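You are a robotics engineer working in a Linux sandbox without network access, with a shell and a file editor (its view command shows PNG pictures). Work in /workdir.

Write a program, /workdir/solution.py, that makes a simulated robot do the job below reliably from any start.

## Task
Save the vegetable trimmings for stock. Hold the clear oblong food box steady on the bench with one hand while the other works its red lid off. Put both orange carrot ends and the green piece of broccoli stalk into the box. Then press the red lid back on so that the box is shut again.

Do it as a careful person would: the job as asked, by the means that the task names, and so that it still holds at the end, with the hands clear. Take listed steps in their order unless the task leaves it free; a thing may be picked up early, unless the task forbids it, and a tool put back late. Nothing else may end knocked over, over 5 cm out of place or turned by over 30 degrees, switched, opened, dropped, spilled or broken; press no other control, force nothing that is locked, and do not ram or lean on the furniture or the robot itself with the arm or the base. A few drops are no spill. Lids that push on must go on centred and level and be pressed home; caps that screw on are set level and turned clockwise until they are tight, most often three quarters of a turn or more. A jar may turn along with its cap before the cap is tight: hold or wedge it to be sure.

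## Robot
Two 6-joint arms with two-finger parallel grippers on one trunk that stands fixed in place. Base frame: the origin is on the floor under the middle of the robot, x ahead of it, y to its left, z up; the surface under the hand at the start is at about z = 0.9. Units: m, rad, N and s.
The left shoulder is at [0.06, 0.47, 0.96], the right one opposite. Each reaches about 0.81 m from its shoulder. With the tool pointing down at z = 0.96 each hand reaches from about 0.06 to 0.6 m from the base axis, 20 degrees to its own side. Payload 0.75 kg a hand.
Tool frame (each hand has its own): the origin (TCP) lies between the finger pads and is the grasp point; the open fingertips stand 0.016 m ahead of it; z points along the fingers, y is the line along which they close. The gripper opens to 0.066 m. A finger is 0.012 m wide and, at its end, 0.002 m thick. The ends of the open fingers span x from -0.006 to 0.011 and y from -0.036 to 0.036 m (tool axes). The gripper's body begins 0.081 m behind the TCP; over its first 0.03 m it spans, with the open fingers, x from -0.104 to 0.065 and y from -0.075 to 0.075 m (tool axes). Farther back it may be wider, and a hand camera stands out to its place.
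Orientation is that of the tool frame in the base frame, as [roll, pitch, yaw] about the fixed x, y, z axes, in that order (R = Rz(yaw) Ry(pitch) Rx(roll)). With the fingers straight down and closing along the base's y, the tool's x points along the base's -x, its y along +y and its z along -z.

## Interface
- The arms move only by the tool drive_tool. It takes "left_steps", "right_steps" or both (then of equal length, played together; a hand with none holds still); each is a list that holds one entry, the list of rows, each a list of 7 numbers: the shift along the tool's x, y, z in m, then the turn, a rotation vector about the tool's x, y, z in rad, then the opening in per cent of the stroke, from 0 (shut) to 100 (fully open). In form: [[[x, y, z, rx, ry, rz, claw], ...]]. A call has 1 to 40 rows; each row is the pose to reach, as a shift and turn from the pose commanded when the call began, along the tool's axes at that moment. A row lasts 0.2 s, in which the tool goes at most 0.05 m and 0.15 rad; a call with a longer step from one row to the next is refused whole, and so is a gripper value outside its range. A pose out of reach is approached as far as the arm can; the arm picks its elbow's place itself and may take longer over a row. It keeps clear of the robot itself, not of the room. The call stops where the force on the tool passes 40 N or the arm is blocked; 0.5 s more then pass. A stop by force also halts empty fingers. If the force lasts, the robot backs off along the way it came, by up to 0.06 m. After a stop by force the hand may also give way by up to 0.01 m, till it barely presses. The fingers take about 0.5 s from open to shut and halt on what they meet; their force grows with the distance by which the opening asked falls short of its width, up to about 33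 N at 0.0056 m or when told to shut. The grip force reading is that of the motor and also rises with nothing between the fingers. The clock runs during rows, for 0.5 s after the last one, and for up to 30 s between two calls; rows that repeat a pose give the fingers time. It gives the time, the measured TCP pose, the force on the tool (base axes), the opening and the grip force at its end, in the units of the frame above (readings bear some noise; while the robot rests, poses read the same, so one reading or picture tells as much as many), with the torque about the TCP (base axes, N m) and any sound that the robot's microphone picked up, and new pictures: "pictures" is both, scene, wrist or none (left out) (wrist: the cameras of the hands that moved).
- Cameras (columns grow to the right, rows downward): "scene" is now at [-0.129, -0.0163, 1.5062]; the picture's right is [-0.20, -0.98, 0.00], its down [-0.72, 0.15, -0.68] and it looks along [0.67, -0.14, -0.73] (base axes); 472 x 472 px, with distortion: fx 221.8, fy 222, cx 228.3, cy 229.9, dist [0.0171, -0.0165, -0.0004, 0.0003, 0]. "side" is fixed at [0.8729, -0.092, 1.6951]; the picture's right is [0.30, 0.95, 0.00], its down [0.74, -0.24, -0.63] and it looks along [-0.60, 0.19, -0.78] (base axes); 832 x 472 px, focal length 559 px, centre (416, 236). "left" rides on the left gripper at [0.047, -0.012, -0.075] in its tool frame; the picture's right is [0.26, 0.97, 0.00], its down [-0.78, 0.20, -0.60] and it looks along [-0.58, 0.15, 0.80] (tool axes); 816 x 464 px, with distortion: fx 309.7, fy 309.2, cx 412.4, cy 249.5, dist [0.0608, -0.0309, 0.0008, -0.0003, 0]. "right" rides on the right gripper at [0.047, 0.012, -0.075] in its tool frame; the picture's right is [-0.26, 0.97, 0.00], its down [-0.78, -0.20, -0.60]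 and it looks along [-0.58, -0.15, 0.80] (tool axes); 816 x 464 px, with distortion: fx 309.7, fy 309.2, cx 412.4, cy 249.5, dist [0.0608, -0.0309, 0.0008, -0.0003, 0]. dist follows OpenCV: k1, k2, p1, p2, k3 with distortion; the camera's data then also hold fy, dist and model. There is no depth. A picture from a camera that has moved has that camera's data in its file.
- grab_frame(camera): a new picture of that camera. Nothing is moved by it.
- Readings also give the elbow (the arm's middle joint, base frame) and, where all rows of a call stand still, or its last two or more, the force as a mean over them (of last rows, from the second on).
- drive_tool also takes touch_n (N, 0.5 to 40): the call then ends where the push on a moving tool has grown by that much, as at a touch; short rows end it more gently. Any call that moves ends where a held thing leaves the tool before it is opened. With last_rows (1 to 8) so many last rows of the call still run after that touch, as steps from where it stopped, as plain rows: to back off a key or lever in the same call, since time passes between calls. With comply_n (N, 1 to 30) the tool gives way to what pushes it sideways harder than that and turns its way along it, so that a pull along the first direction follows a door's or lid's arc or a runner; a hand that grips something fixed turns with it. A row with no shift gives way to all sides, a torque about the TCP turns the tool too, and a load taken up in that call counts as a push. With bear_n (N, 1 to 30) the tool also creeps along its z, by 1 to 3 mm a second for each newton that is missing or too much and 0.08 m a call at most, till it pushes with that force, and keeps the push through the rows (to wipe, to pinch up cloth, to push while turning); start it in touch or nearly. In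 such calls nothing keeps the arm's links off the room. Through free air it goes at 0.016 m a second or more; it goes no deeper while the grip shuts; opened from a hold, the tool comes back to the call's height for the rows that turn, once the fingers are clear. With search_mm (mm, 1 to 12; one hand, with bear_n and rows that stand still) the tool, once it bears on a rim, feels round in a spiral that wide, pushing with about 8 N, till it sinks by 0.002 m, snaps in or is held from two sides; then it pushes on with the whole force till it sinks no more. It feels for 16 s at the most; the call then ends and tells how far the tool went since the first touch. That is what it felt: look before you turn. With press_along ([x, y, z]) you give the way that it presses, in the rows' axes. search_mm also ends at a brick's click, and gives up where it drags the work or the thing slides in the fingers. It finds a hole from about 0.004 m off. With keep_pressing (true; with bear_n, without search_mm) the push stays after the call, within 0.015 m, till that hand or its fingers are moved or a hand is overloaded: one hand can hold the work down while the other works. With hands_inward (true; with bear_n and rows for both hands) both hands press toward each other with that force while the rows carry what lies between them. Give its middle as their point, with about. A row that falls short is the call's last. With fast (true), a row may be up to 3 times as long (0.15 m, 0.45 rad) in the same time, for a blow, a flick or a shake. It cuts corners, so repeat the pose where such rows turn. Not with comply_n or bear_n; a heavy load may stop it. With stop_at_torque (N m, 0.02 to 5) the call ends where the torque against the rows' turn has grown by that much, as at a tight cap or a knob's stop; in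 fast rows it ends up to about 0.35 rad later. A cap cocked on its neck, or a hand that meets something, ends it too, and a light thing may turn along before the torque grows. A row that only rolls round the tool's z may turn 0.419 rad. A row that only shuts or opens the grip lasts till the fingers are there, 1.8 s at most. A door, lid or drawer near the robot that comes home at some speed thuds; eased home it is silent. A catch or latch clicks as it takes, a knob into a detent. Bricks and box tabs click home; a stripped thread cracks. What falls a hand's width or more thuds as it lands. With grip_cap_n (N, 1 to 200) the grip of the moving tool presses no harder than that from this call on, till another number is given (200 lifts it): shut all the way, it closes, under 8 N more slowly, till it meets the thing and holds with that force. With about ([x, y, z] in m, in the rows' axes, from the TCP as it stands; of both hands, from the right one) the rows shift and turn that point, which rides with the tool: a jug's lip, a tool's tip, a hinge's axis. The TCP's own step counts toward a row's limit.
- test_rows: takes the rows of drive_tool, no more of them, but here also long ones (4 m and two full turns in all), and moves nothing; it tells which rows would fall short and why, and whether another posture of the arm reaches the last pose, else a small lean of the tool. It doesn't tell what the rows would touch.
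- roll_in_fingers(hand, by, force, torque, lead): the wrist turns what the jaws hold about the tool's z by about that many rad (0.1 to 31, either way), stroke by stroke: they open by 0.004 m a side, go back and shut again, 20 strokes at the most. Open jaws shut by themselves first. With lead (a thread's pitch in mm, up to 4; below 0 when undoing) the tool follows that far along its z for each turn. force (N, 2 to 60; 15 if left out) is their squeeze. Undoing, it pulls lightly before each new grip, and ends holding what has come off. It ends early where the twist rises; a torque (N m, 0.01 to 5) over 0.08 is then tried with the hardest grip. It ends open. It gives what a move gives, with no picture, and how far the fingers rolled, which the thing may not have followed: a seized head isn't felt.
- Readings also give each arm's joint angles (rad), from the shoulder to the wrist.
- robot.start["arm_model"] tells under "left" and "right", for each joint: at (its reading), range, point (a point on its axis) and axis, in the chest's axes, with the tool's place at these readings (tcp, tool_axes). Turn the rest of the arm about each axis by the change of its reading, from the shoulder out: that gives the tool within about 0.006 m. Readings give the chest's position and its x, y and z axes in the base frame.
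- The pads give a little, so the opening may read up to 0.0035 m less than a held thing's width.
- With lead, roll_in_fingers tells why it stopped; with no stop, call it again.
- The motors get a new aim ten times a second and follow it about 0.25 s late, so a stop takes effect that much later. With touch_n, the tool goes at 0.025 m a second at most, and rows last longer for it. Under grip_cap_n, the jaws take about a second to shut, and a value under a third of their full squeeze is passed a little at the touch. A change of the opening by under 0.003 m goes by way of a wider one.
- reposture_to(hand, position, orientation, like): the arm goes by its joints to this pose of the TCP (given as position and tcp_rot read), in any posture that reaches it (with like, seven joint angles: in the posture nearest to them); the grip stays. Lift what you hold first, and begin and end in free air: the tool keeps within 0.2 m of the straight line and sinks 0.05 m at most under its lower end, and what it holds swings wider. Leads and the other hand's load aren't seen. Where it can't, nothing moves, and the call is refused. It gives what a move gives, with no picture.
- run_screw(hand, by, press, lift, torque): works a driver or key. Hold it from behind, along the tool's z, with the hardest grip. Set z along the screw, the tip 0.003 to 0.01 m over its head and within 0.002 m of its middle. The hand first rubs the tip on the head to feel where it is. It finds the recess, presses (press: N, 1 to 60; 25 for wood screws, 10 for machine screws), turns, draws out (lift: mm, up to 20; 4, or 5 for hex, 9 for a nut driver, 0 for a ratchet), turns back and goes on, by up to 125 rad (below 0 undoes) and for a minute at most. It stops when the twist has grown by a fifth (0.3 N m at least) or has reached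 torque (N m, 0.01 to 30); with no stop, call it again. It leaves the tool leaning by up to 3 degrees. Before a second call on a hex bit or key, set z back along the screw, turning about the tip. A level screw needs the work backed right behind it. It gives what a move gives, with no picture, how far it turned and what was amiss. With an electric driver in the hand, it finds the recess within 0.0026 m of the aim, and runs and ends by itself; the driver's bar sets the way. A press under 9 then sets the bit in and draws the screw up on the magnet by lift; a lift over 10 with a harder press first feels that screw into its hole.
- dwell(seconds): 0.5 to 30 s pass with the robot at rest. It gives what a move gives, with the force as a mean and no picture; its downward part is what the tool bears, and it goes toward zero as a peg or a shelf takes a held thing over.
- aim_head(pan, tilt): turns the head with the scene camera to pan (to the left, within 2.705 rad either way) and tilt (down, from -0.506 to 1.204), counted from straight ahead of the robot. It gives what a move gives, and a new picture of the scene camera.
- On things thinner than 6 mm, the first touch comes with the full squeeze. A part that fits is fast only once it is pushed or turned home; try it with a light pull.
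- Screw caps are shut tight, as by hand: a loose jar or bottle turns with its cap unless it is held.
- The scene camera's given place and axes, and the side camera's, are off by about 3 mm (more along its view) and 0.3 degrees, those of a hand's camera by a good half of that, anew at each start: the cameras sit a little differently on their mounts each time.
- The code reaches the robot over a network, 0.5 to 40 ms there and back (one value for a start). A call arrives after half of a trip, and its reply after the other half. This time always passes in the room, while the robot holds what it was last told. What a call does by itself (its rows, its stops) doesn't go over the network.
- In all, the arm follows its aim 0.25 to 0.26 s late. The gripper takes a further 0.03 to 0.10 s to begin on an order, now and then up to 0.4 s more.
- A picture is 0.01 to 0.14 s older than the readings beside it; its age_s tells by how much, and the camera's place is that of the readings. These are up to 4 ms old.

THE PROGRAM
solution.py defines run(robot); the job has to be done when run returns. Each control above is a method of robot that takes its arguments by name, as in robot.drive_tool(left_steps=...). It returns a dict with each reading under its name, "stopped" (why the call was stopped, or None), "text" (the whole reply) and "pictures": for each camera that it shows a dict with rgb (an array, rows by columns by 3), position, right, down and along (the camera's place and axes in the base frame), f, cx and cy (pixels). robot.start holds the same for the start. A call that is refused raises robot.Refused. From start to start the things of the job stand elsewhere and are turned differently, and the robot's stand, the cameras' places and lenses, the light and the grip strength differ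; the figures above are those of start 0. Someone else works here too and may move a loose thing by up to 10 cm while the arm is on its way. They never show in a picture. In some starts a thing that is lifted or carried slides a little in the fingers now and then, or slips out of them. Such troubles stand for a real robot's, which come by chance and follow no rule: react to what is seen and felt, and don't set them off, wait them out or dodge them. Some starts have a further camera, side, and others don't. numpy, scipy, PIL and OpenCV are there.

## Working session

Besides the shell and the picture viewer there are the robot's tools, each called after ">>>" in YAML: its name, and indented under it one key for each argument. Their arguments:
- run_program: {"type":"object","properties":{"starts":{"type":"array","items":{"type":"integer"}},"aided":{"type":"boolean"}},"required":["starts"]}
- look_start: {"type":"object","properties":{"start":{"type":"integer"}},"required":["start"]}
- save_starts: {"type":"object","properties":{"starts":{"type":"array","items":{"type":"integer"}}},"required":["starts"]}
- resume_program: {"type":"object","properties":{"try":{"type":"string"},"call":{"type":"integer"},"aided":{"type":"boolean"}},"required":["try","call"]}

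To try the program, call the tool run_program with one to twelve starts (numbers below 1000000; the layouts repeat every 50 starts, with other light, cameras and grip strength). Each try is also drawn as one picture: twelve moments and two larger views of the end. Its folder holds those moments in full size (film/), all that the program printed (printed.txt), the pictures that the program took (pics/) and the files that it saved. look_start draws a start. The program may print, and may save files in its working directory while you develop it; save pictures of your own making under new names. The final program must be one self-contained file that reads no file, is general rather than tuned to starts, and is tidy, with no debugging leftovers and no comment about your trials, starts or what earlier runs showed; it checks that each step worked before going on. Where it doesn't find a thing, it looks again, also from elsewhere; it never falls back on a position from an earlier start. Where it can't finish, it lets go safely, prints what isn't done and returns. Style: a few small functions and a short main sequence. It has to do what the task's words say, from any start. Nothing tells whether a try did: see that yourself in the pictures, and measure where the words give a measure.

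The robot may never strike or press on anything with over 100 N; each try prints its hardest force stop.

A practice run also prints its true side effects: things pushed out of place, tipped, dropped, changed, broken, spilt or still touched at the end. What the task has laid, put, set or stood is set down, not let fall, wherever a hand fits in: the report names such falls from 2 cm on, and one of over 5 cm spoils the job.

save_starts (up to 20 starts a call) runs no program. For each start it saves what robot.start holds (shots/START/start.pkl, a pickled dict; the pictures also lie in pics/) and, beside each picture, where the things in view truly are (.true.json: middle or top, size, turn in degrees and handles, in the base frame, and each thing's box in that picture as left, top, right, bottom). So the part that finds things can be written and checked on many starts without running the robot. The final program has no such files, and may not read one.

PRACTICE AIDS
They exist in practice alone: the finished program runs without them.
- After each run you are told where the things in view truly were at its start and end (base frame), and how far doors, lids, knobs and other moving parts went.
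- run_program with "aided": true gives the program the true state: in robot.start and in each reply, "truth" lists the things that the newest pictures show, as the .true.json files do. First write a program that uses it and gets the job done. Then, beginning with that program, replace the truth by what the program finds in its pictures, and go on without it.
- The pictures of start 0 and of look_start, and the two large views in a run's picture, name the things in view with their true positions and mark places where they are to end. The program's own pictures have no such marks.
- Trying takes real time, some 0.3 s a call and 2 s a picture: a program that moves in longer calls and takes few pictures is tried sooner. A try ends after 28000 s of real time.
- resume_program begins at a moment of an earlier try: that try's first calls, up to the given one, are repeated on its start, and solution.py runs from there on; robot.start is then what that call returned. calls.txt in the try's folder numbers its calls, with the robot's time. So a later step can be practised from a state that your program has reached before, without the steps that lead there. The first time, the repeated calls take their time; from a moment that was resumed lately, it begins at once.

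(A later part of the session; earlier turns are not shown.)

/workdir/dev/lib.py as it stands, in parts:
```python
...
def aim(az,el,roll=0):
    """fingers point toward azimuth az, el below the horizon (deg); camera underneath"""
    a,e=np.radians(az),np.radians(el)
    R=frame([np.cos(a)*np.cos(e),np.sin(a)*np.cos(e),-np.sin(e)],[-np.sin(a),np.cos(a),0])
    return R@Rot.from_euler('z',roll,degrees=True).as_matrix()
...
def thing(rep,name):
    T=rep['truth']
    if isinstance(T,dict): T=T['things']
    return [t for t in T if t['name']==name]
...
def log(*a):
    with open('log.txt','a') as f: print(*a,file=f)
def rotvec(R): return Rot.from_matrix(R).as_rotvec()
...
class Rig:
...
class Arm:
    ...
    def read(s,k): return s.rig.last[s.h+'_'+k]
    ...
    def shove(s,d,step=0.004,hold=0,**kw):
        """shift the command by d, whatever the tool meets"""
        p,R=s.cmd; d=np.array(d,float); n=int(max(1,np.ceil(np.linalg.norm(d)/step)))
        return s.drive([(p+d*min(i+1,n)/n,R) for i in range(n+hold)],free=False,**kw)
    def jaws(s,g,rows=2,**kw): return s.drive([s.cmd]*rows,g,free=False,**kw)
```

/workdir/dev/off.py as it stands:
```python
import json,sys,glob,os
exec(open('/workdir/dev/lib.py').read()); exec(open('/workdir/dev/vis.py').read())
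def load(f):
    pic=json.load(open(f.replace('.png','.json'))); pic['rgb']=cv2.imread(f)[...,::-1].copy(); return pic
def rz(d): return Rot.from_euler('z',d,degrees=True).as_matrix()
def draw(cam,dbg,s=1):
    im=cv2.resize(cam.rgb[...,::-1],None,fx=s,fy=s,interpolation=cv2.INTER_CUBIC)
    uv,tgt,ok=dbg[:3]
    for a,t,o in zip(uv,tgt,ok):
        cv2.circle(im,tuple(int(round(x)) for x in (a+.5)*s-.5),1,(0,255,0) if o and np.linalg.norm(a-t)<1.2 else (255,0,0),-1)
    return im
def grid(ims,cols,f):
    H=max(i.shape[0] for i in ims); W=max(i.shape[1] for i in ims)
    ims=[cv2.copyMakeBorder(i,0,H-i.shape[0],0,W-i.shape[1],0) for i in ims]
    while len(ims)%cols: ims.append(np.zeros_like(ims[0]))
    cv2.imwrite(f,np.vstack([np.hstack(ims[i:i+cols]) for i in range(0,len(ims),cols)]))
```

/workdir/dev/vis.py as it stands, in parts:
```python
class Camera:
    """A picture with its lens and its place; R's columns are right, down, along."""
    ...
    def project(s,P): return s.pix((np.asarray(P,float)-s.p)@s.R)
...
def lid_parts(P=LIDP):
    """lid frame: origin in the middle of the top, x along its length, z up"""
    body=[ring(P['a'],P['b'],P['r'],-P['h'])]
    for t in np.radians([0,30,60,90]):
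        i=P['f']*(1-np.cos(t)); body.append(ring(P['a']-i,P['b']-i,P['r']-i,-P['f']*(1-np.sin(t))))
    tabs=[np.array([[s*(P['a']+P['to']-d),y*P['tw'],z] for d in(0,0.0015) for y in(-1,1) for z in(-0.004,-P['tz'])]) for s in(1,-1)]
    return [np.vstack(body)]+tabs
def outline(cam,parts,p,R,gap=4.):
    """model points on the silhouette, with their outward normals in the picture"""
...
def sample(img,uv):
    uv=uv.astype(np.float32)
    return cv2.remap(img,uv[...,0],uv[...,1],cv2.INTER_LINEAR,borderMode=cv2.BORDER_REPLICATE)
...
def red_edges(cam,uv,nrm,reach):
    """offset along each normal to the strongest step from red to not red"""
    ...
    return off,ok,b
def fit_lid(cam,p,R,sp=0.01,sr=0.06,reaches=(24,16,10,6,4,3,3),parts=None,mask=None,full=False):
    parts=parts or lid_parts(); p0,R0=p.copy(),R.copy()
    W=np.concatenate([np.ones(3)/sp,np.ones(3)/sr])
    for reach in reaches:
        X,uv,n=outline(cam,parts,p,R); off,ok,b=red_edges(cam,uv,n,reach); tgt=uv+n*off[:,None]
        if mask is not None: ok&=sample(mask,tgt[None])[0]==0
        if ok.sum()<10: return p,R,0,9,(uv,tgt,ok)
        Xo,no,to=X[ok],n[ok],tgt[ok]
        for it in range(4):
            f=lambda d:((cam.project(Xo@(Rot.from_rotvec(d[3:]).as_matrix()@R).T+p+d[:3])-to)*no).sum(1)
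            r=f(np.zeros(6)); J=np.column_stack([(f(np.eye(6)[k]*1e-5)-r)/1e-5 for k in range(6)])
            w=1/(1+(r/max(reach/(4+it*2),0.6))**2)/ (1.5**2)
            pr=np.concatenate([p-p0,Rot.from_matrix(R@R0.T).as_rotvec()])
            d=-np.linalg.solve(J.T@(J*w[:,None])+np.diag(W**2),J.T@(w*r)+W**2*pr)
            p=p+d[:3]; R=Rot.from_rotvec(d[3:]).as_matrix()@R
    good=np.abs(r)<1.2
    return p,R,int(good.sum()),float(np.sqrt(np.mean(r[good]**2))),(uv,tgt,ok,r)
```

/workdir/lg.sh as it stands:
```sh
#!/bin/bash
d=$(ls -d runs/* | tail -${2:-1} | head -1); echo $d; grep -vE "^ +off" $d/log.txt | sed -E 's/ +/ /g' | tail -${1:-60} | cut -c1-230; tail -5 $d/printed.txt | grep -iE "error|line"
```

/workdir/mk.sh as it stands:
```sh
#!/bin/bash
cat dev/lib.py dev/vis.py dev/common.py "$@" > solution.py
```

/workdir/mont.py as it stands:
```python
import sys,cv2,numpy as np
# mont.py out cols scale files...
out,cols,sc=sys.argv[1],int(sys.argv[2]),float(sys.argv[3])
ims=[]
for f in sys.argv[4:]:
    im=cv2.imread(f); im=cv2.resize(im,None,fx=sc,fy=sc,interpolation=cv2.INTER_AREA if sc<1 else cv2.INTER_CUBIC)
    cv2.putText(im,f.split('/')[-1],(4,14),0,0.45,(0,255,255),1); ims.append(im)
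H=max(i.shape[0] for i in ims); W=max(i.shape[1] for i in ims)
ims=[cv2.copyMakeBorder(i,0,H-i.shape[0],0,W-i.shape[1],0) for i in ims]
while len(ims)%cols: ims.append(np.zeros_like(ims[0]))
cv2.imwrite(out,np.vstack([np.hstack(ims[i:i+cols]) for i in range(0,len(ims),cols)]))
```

View /workdir/v/a.png

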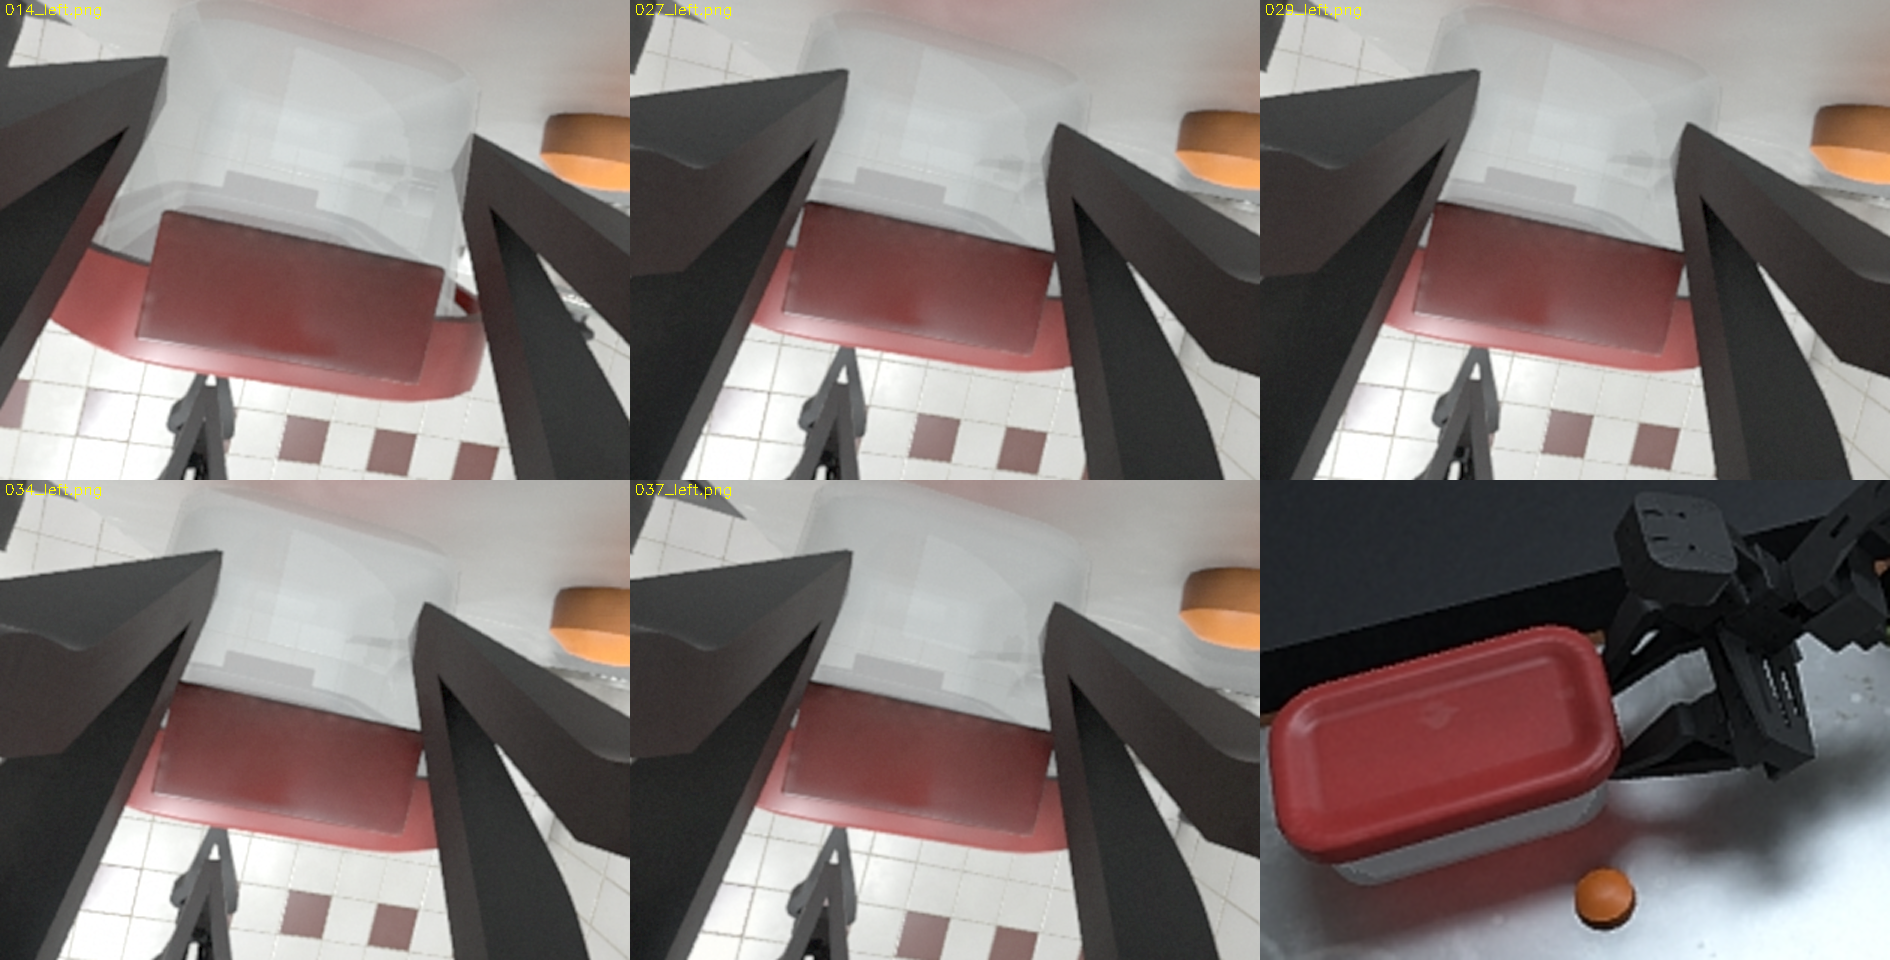

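```bash
cd /workdir
python3 - <<'E'
import re
s=open('/workdir/dev/vis.py').read()
s=s[:s.index('def fit_lid')]+'''def fit_lid(cam,p,R,sp=0.01,sr=0.06,reaches=(24,16,10,6,4,3,3),parts=None,mask=None,pivot=None,nudge=(0,0,0)):
    parts=parts or lid_parts(); p0,R0=p.copy(),R.copy(); pivot=p0 if pivot is None else pivot
    W=np.concatenate([np.ones(3)/sp,np.ones(3)/sr]); x=np.concatenate([nudge,np.zeros(3)])
    def pose(x):
        S=cv2.Rodrigues(x[3:])[0]; return pivot+x[:3]+S@(p0-pivot),S@R0
    for reach in reaches:
        X,uv,n=outline(cam,parts,*pose(x)); off,ok,b=red_edges(cam,uv,n,reach); tgt=uv+n*off[:,None]
        if mask is not None: ok&=sample(mask,tgt[None])[0]==0
        if ok.sum()<10: return p,R,0,9,(uv,tgt,ok)
        Xo,no,to=X[ok],n[ok],tgt[ok]
        def f(x):
            p,R=pose(x); return ((cam.project(Xo@R.T+p)-to)*no).sum(1)
        for it in range(4):
            r=f(x); J=np.column_stack([(f(x+np.eye(6)[k]*1e-5)-r)/1e-5 for k in range(6)])
            w=1/(1+(r/max(reach/(4+it*2),0.6))**2)/ (2.0**2)
            x=x-np.linalg.solve(J.T@(J*w[:,None])+np.diag(W**2),J.T@(w*r)+W**2*x)
    good=np.abs(r)<1.2
    return *pose(x),int(good.sum()),float(np.sqrt(np.mean(r[good]**2))),(uv,tgt,ok,r)
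'''
open('/workdir/dev/vis.py','w').write(s)
E
cat > dev/common.py <<'E'
def rz(d): return Rot.from_euler('z',d,degrees=True).as_matrix()
TIP=np.array([0.0025,0,0.016])
class Hand:
    """arm with a calibration: true = read + dp, dR @ read"""
    def __init__(s,arm): s.a=arm; s.dp=np.zeros(3); s.dR=np.eye(3)
    def pose(s):
        p,R=s.a.pose(); return p+s.dp,s.dR@R
    def go(s,p,R,**kw): return s.a.go(p-s.dp,s.dR.T@R,**kw)
    def look(s):
        cam=s.a.rig.look(s.a.h); p=s.a.pose()[0]
        cam.p=p+s.dp+s.dR@(cam.p-p); cam.R=s.dR@cam.R; return cam
    def see(s,lid,sp,sr,reaches=(24,16,10,6,4,3,3)):
        cam=s.look(); tcp=s.pose()[0]; k=min(sp,0.01)
        nud=[[0,0,0]]+([d*k*sg for d in np.eye(3) for sg in(1,-1)] if sp>0.004 else [])
        p,R,n,rms,dbg=max((fit_lid(cam,*lid,sp,sr,reaches,pivot=tcp,nudge=d) for d in nud),key=lambda x:x[2])
        return p,R,n,rms,dbg
    def calibrate(s,lid,sp=0.01,sr=0.06,**kw):
        p,R,n,rms,dbg=s.see(lid,sp,sr,**kw); tcp=s.pose()[0]; S=lid[1]@R.T
        s.dp=s.dp+lid[0]+S@(tcp-p)-tcp; s.dR=S@s.dR
        log('   calib',s.a.h,(s.dp*1000).round(1),np.degrees(rotvec(s.dR)).round(1),n,len(dbg[0]),round(rms,2))
    def tip_in(s,lid):
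        p,R=s.pose(); return (lid[1].T@(p+R@TIP-lid[0])*1000).round(1)
def at(lid,tip,Rl):
    """TCP pose whose fingertips are at tip (lid frame) with orientation Rl (lid frame)"""
    p,R=lid; Rt=R@Rl
    return p+R@np.array(tip)-Rt@TIP,Rt
def hold_box(L,lid,phi=38,al=18,z=-0.0615,side=1):
    # lid frame x points from the left end to the right end; side=+1: hand swung toward -y(lid) = toward the robot
    Rl=aim(side*al,phi); fw=np.array([np.cos(np.radians(al)),side*np.sin(np.radians(al)),0])
    c=np.array([-0.0565,-side*0.005,z])-fw*0.0035
    L.go(*at(lid,c-fw*0.08+[0,0,0.14],Rl),tries=1,tag='L over')
    L.go(*at(lid,c-fw*0.06+[0,0,0.075],Rl),tries=1,tag='L near'); L.calibrate(lid)
    L.go(*at(lid,c-fw*0.04+[0,0,0.035],Rl),tries=1,tag='L low'); L.calibrate(lid,0.003,0.01,reaches=(10,6,4,3,3))
    L.go(*at(lid,c-fw*0.025,Rl),tag='L lower',step=0.008,tol=0.001); L.calibrate(lid,0.003,0.005,reaches=(10,6,4,3,3))
    L.go(*at(lid,c-fw*0.010,Rl),tag='L nearly',step=0.005,tol=0.001)
    L.go(*at(lid,c,Rl),tag='L in',step=0.004,tries=2,tol=0.001,pictures='both')
    L.a.jaws(0,4,tag='L shut',pictures='both')
E
cat > dev/e6.py <<'E'
def run(robot):
    rig=Rig(robot); L,R=Hand(rig.left),Hand(rig.right)
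    c=np.array(thing(robot.start,'lid')[0]['centre']); lid=(np.array([c[0],c[1],0.968]),rz(-90))
    R.go(c+[0,-0.16,0.14],aim(0,90),tries=1)
    hold_box(L,lid)
    rig.look('side')
    if L.a.read('grip_width')<0.052: return
    Rl=aim(180,60,90)
    R.go(*at(lid,[0.11,0,0.07],Rl),tries=1,tag='R over'); R.calibrate(lid)
    R.go(*at(lid,[0.09,0,0.03],Rl),tries=1,tag='R near'); R.calibrate(lid,0.003,0.02)
    R.go(*at(lid,[0.084,0,0.003],Rl),grip=45,tag='R low'); R.calibrate(lid,0.003,0.005,reaches=(10,6,4,3,3))
    R.go(*at(lid,[0.080,0,-0.012],Rl),step=0.004,tries=1,tag='R on',pictures='both',free=False)
    R.a.jaws(0,4,tag='R shut',pictures='both')
    for i in range(10):
        R.a.shove([0,0,0.005],tag='lift',pictures='both'); rig.look('side'); log('     L F',L.a.read('ft_force'),L.a.read('grip_width'),L.a.pose()[0])
E
./mk.sh dev/e6.py
```

```text
(no output)
```

>>> run_program:
  starts: [0]
  aided: true

```text
start 0: the program ran to its end; ended at 18 s after 17 calls; force stops 0; side effects: none; picture: runs/008_start0/film.png
truly, at the start (base frame, m): food box middle [0.36, -0.142, 0.93], turned -90.0 degrees; carrot end middle [0.446, -0.118, 0.908], turned -151.0 degrees; broccoli stalk middle [0.321, 0.084, 0.909], turned -32.0 degrees; carrot end middle [0.54, -0.091, 0.908], turned 0.0 degrees; lid middle [0.36, -0.142, 0.959], turned -90.0 degrees; worn scouring pad middle [0.6, 0.5, 0.905]; sponge middle [0.585, 0.298, 0.916]; coffee mug middle [0.58, -0.431, 0.947], turned 110.0 degrees
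truly, at the end (base frame, m): food box middle [0.36, -0.167, 0.93], turned -114.0 degrees; carrot end middle [0.446, -0.118, 0.908], turned -151.0 degrees; broccoli stalk middle [0.321, 0.084, 0.909], turned -32.0 degrees; carrot end middle [0.54, -0.091, 0.908], turned 0.0 degrees; lid middle [0.36, -0.167, 0.959], turned -114.0 degrees; coffee mug middle [0.58, -0.431, 0.947], turned 110.0 degrees; dirty plate middle [0.675, 0.078, 0.912], turned -90.0 degrees; saucepan lid middle [0.732, -0.452, 1.015], turned 115.0 degrees; saucepan middle [0.697, -0.377, 0.949], turned 115.0 degrees; left cupboard door middle [0.309, -0.179, 0.513], turned to 0.0 degrees (shut 0.0, open 95.0); kitchen timer middle [0.77, -0.142, 0.917], turned -90.0 degrees; dial middle [0.77, -0.142, 0.948], turned to 0.0 degrees (shut 0.0, open 355.0); plastic tumbler middle [0.765, -0.262, 0.946], turned -90.0 degrees; top drawer middle [0.443, 0.312, 0.741], slid to 0.0 (shut 0.0, open 0.42); sponge middle [0.585, 0.298, 0.916]
truly, parts that move: top drawer slides from 0 (shut) to 420 (open) mm: 0 at the start, 0 to 0 on the way, 0 at the end; dial turns from 0 (shut) to 355 (open) degrees: 0 at the start, 0 to 0 on the way, 0 at the end; left cupboard door turns from 0 (shut) to 95 (open) degrees: 0 at the start, 0 to 0 on the way, 0 at the end
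```

```bash
cd /workdir; ./lg.sh 60
```

```text
runs/008_start0
[1] right t=1.6 p=[ 0.3604 -0.3023 1.098 ] cmd-p=[ 1.8 -0. -6. ] F=[1.0, 0.2, 6.8] w=0.066 gf=0.1 
[2] L over left t=5.7 p=[0.3241 0.0062 1.0468] cmd-p=[ 2.2 -4.9 6.1] F=[-8.2, 11.8, -2.9] w=0.066 gf=0.0 
[3] L near left t=6.8 p=[ 0.3342 -0.0158 0.9936] cmd-p=[-0.4 -1.3 0.6] F=[2.6, -1.1, 5.2] w=0.066 gf=0.0 
 calib left [-2.8 5.2 -3.1] [ 1.5 -0.1 -2.8] 118 135 0.4
[5] L low left t=8.1 p=[ 0.3423 -0.0369 0.9564] cmd-p=[ 0.8 -4.5 4.7] F=[-7.5, 10.3, 3.3] w=0.066 gf=0.1 
 calib left [-3.2 1.5 -3.9] [ 1.5 -0. -2.7] 126 145 0.38
[7] L lower left t=9.7 p=[ 0.3469 -0.0489 0.9204] cmd-p=[ 1.1 -4.1 5.7] F=[-5.9, 9.6, 6.8] w=0.066 gf=0.0 
[8] L lower left t=10.4 p=[ 0.3471 -0.05 0.9216] cmd-p=[-0.9 -4.1 24.4] F=[-0.6, -1.1, -3.2] w=0.066 gf=0.1 
[9] L lower left t=11.1 p=[ 0.345 -0.0502 0.9214] cmd-p=[-1.5 -0.8 20.5] F=[7.7, -12.9, -6.2] w=0.066 gf=0.0 
 calib left [-5.1 1.7 -3. ] [ 1.5 0. -2.7] 76 171 0.58
[11] L nearly left t=12.5 p=[ 0.3531 -0.0618 0.9227] cmd-p=[-0.8 -4.6 5.4] F=[-6.9, 12.0, 3.7] w=0.066 gf=0.1 
[12] L nearly left t=13.3 p=[ 0.352 -0.0647 0.9223] cmd-p=[-0.3 -3.9 4.6] F=[-6.8, 11.0, 3.3] w=0.066 gf=0.1 
[13] L nearly left t=14.1 p=[ 0.3536 -0.0639 0.9201] cmd-p=[ 0.5 -2.7 5.7] F=[-10.0, 11.1, 2.8] w=0.066 gf=0.0 
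[14] L in left t=15.2 p=[ 0.3577 -0.0726 0.9201] cmd-p=[-2.9 -5.1 -0.4] F=[-9.4, 15.8, 8.0] w=0.066 gf=0.0 food box [0.365, -0.147, 0.93] y-91.0 t0 | lid [0.365, -0.147, 0.959] y-91.0 t0
[15] L in left t=16.0 p=[ 0.3537 -0.076 0.9213] cmd-p=[-0.5 -3.2 18.9] F=[1.0, -1.9, -1.7] w=0.066 gf=0.0 food box [0.364, -0.147, 0.93] y-91.0 t0 | lid [0.364, -0.147, 0.959] y-91.0 t0
[16] L shut left t=17.9 p=[ 0.3537 -0.0759 0.9214] cmd-p=[-0.5 -3.3 18.8] F=[-0.7, 0.2, -2.8] w=0.0 gf=25.6 food box [0.36, -0.167, 0.93] y-114.0 t0 | lid [0.36, -0.167, 0.959] y-114.0 t0
```

```bash
cd /workdir/runs/008_start0/pics; python3 ../../../mont.py ../../../v/a.png 2 0.9 $(ls *_left.png | tail -5) $(ls *_side.png | tail -1)
```

```text
(no output)
```

View /workdir/v/a.png

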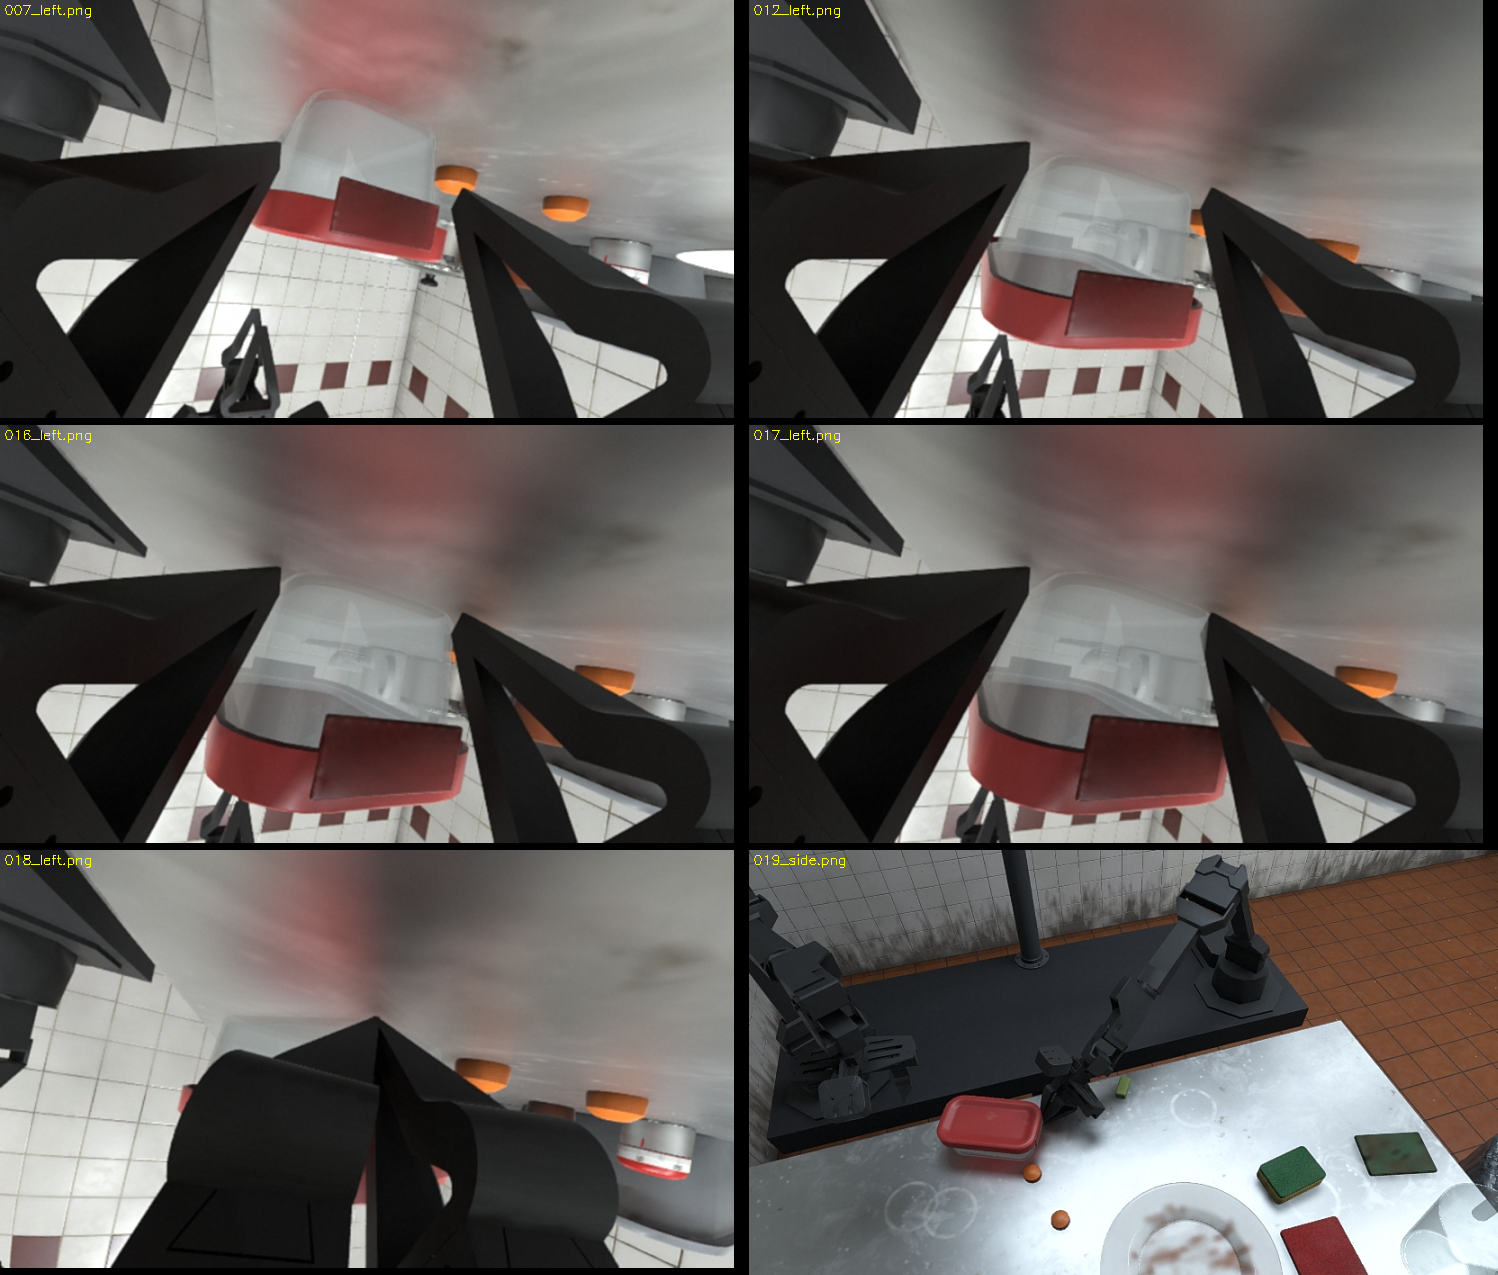

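```bash
cd /workdir; cat > t5.py <<'E'
exec(open('/workdir/dev/off.py').read())
for h in('left','right'):
    P=[];ims=[];acc=[]
    for s in range(35):
        d=pickle.load(open(f'shots/{s}/start.pkl','rb')); cam=Camera(d['pictures'][h])
        tp=np.array(d[h+'_position']); tR=Rot.from_euler('xyz',d[h+'_tcp_rot']).as_matrix()
        c=tR.T@(cam.p-tp); Rc=tR.T@cam.R; P.append(np.r_[c*1000,np.degrees(Rot.from_matrix(Rc).as_euler('xyz')),cam.K[0,0],cam.K[0,2],cam.K[1,2],cam.dist[0]*100])
        if s<12:
            im=cam.rgb[...,::-1].copy(); im=(255*(im/255.)**0.6).astype(np.uint8); im=cv2.resize(im,None,fx=2,fy=2)
            X=np.array([[x,y,0.016] for y in(-0.033,0.033) for x in(-0.003,0.008)])
            for uv in cam.project(X@tR.T+tp): cv2.circle(im,tuple((uv*2+.5).round().astype(int)),2,(0,0,255),-1)
            ims.append(im[260:520,540:1120])
    P=np.array(P); print(h,P.mean(0).round(2),P.std(0).round(2))
    if h=='left': grid(ims,3,'v/a.png')
E
python3 t5.py
```

```text
left [ 47.14 -12.5  -75.38 -36.63  -0.    75.18 309.7  412.4  249.5    6.08] [0.62 0.64 0.17 0.06 0.06 0.06 0.   0.   0.   0.  ]
right [ 47.19  12.6  -75.27 -36.64  -0.02 104.84 309.7  412.4  249.5    6.08] [1.08 1.07 0.18 0.07 0.05 0.06 0.   0.   0.   0.  ]
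```

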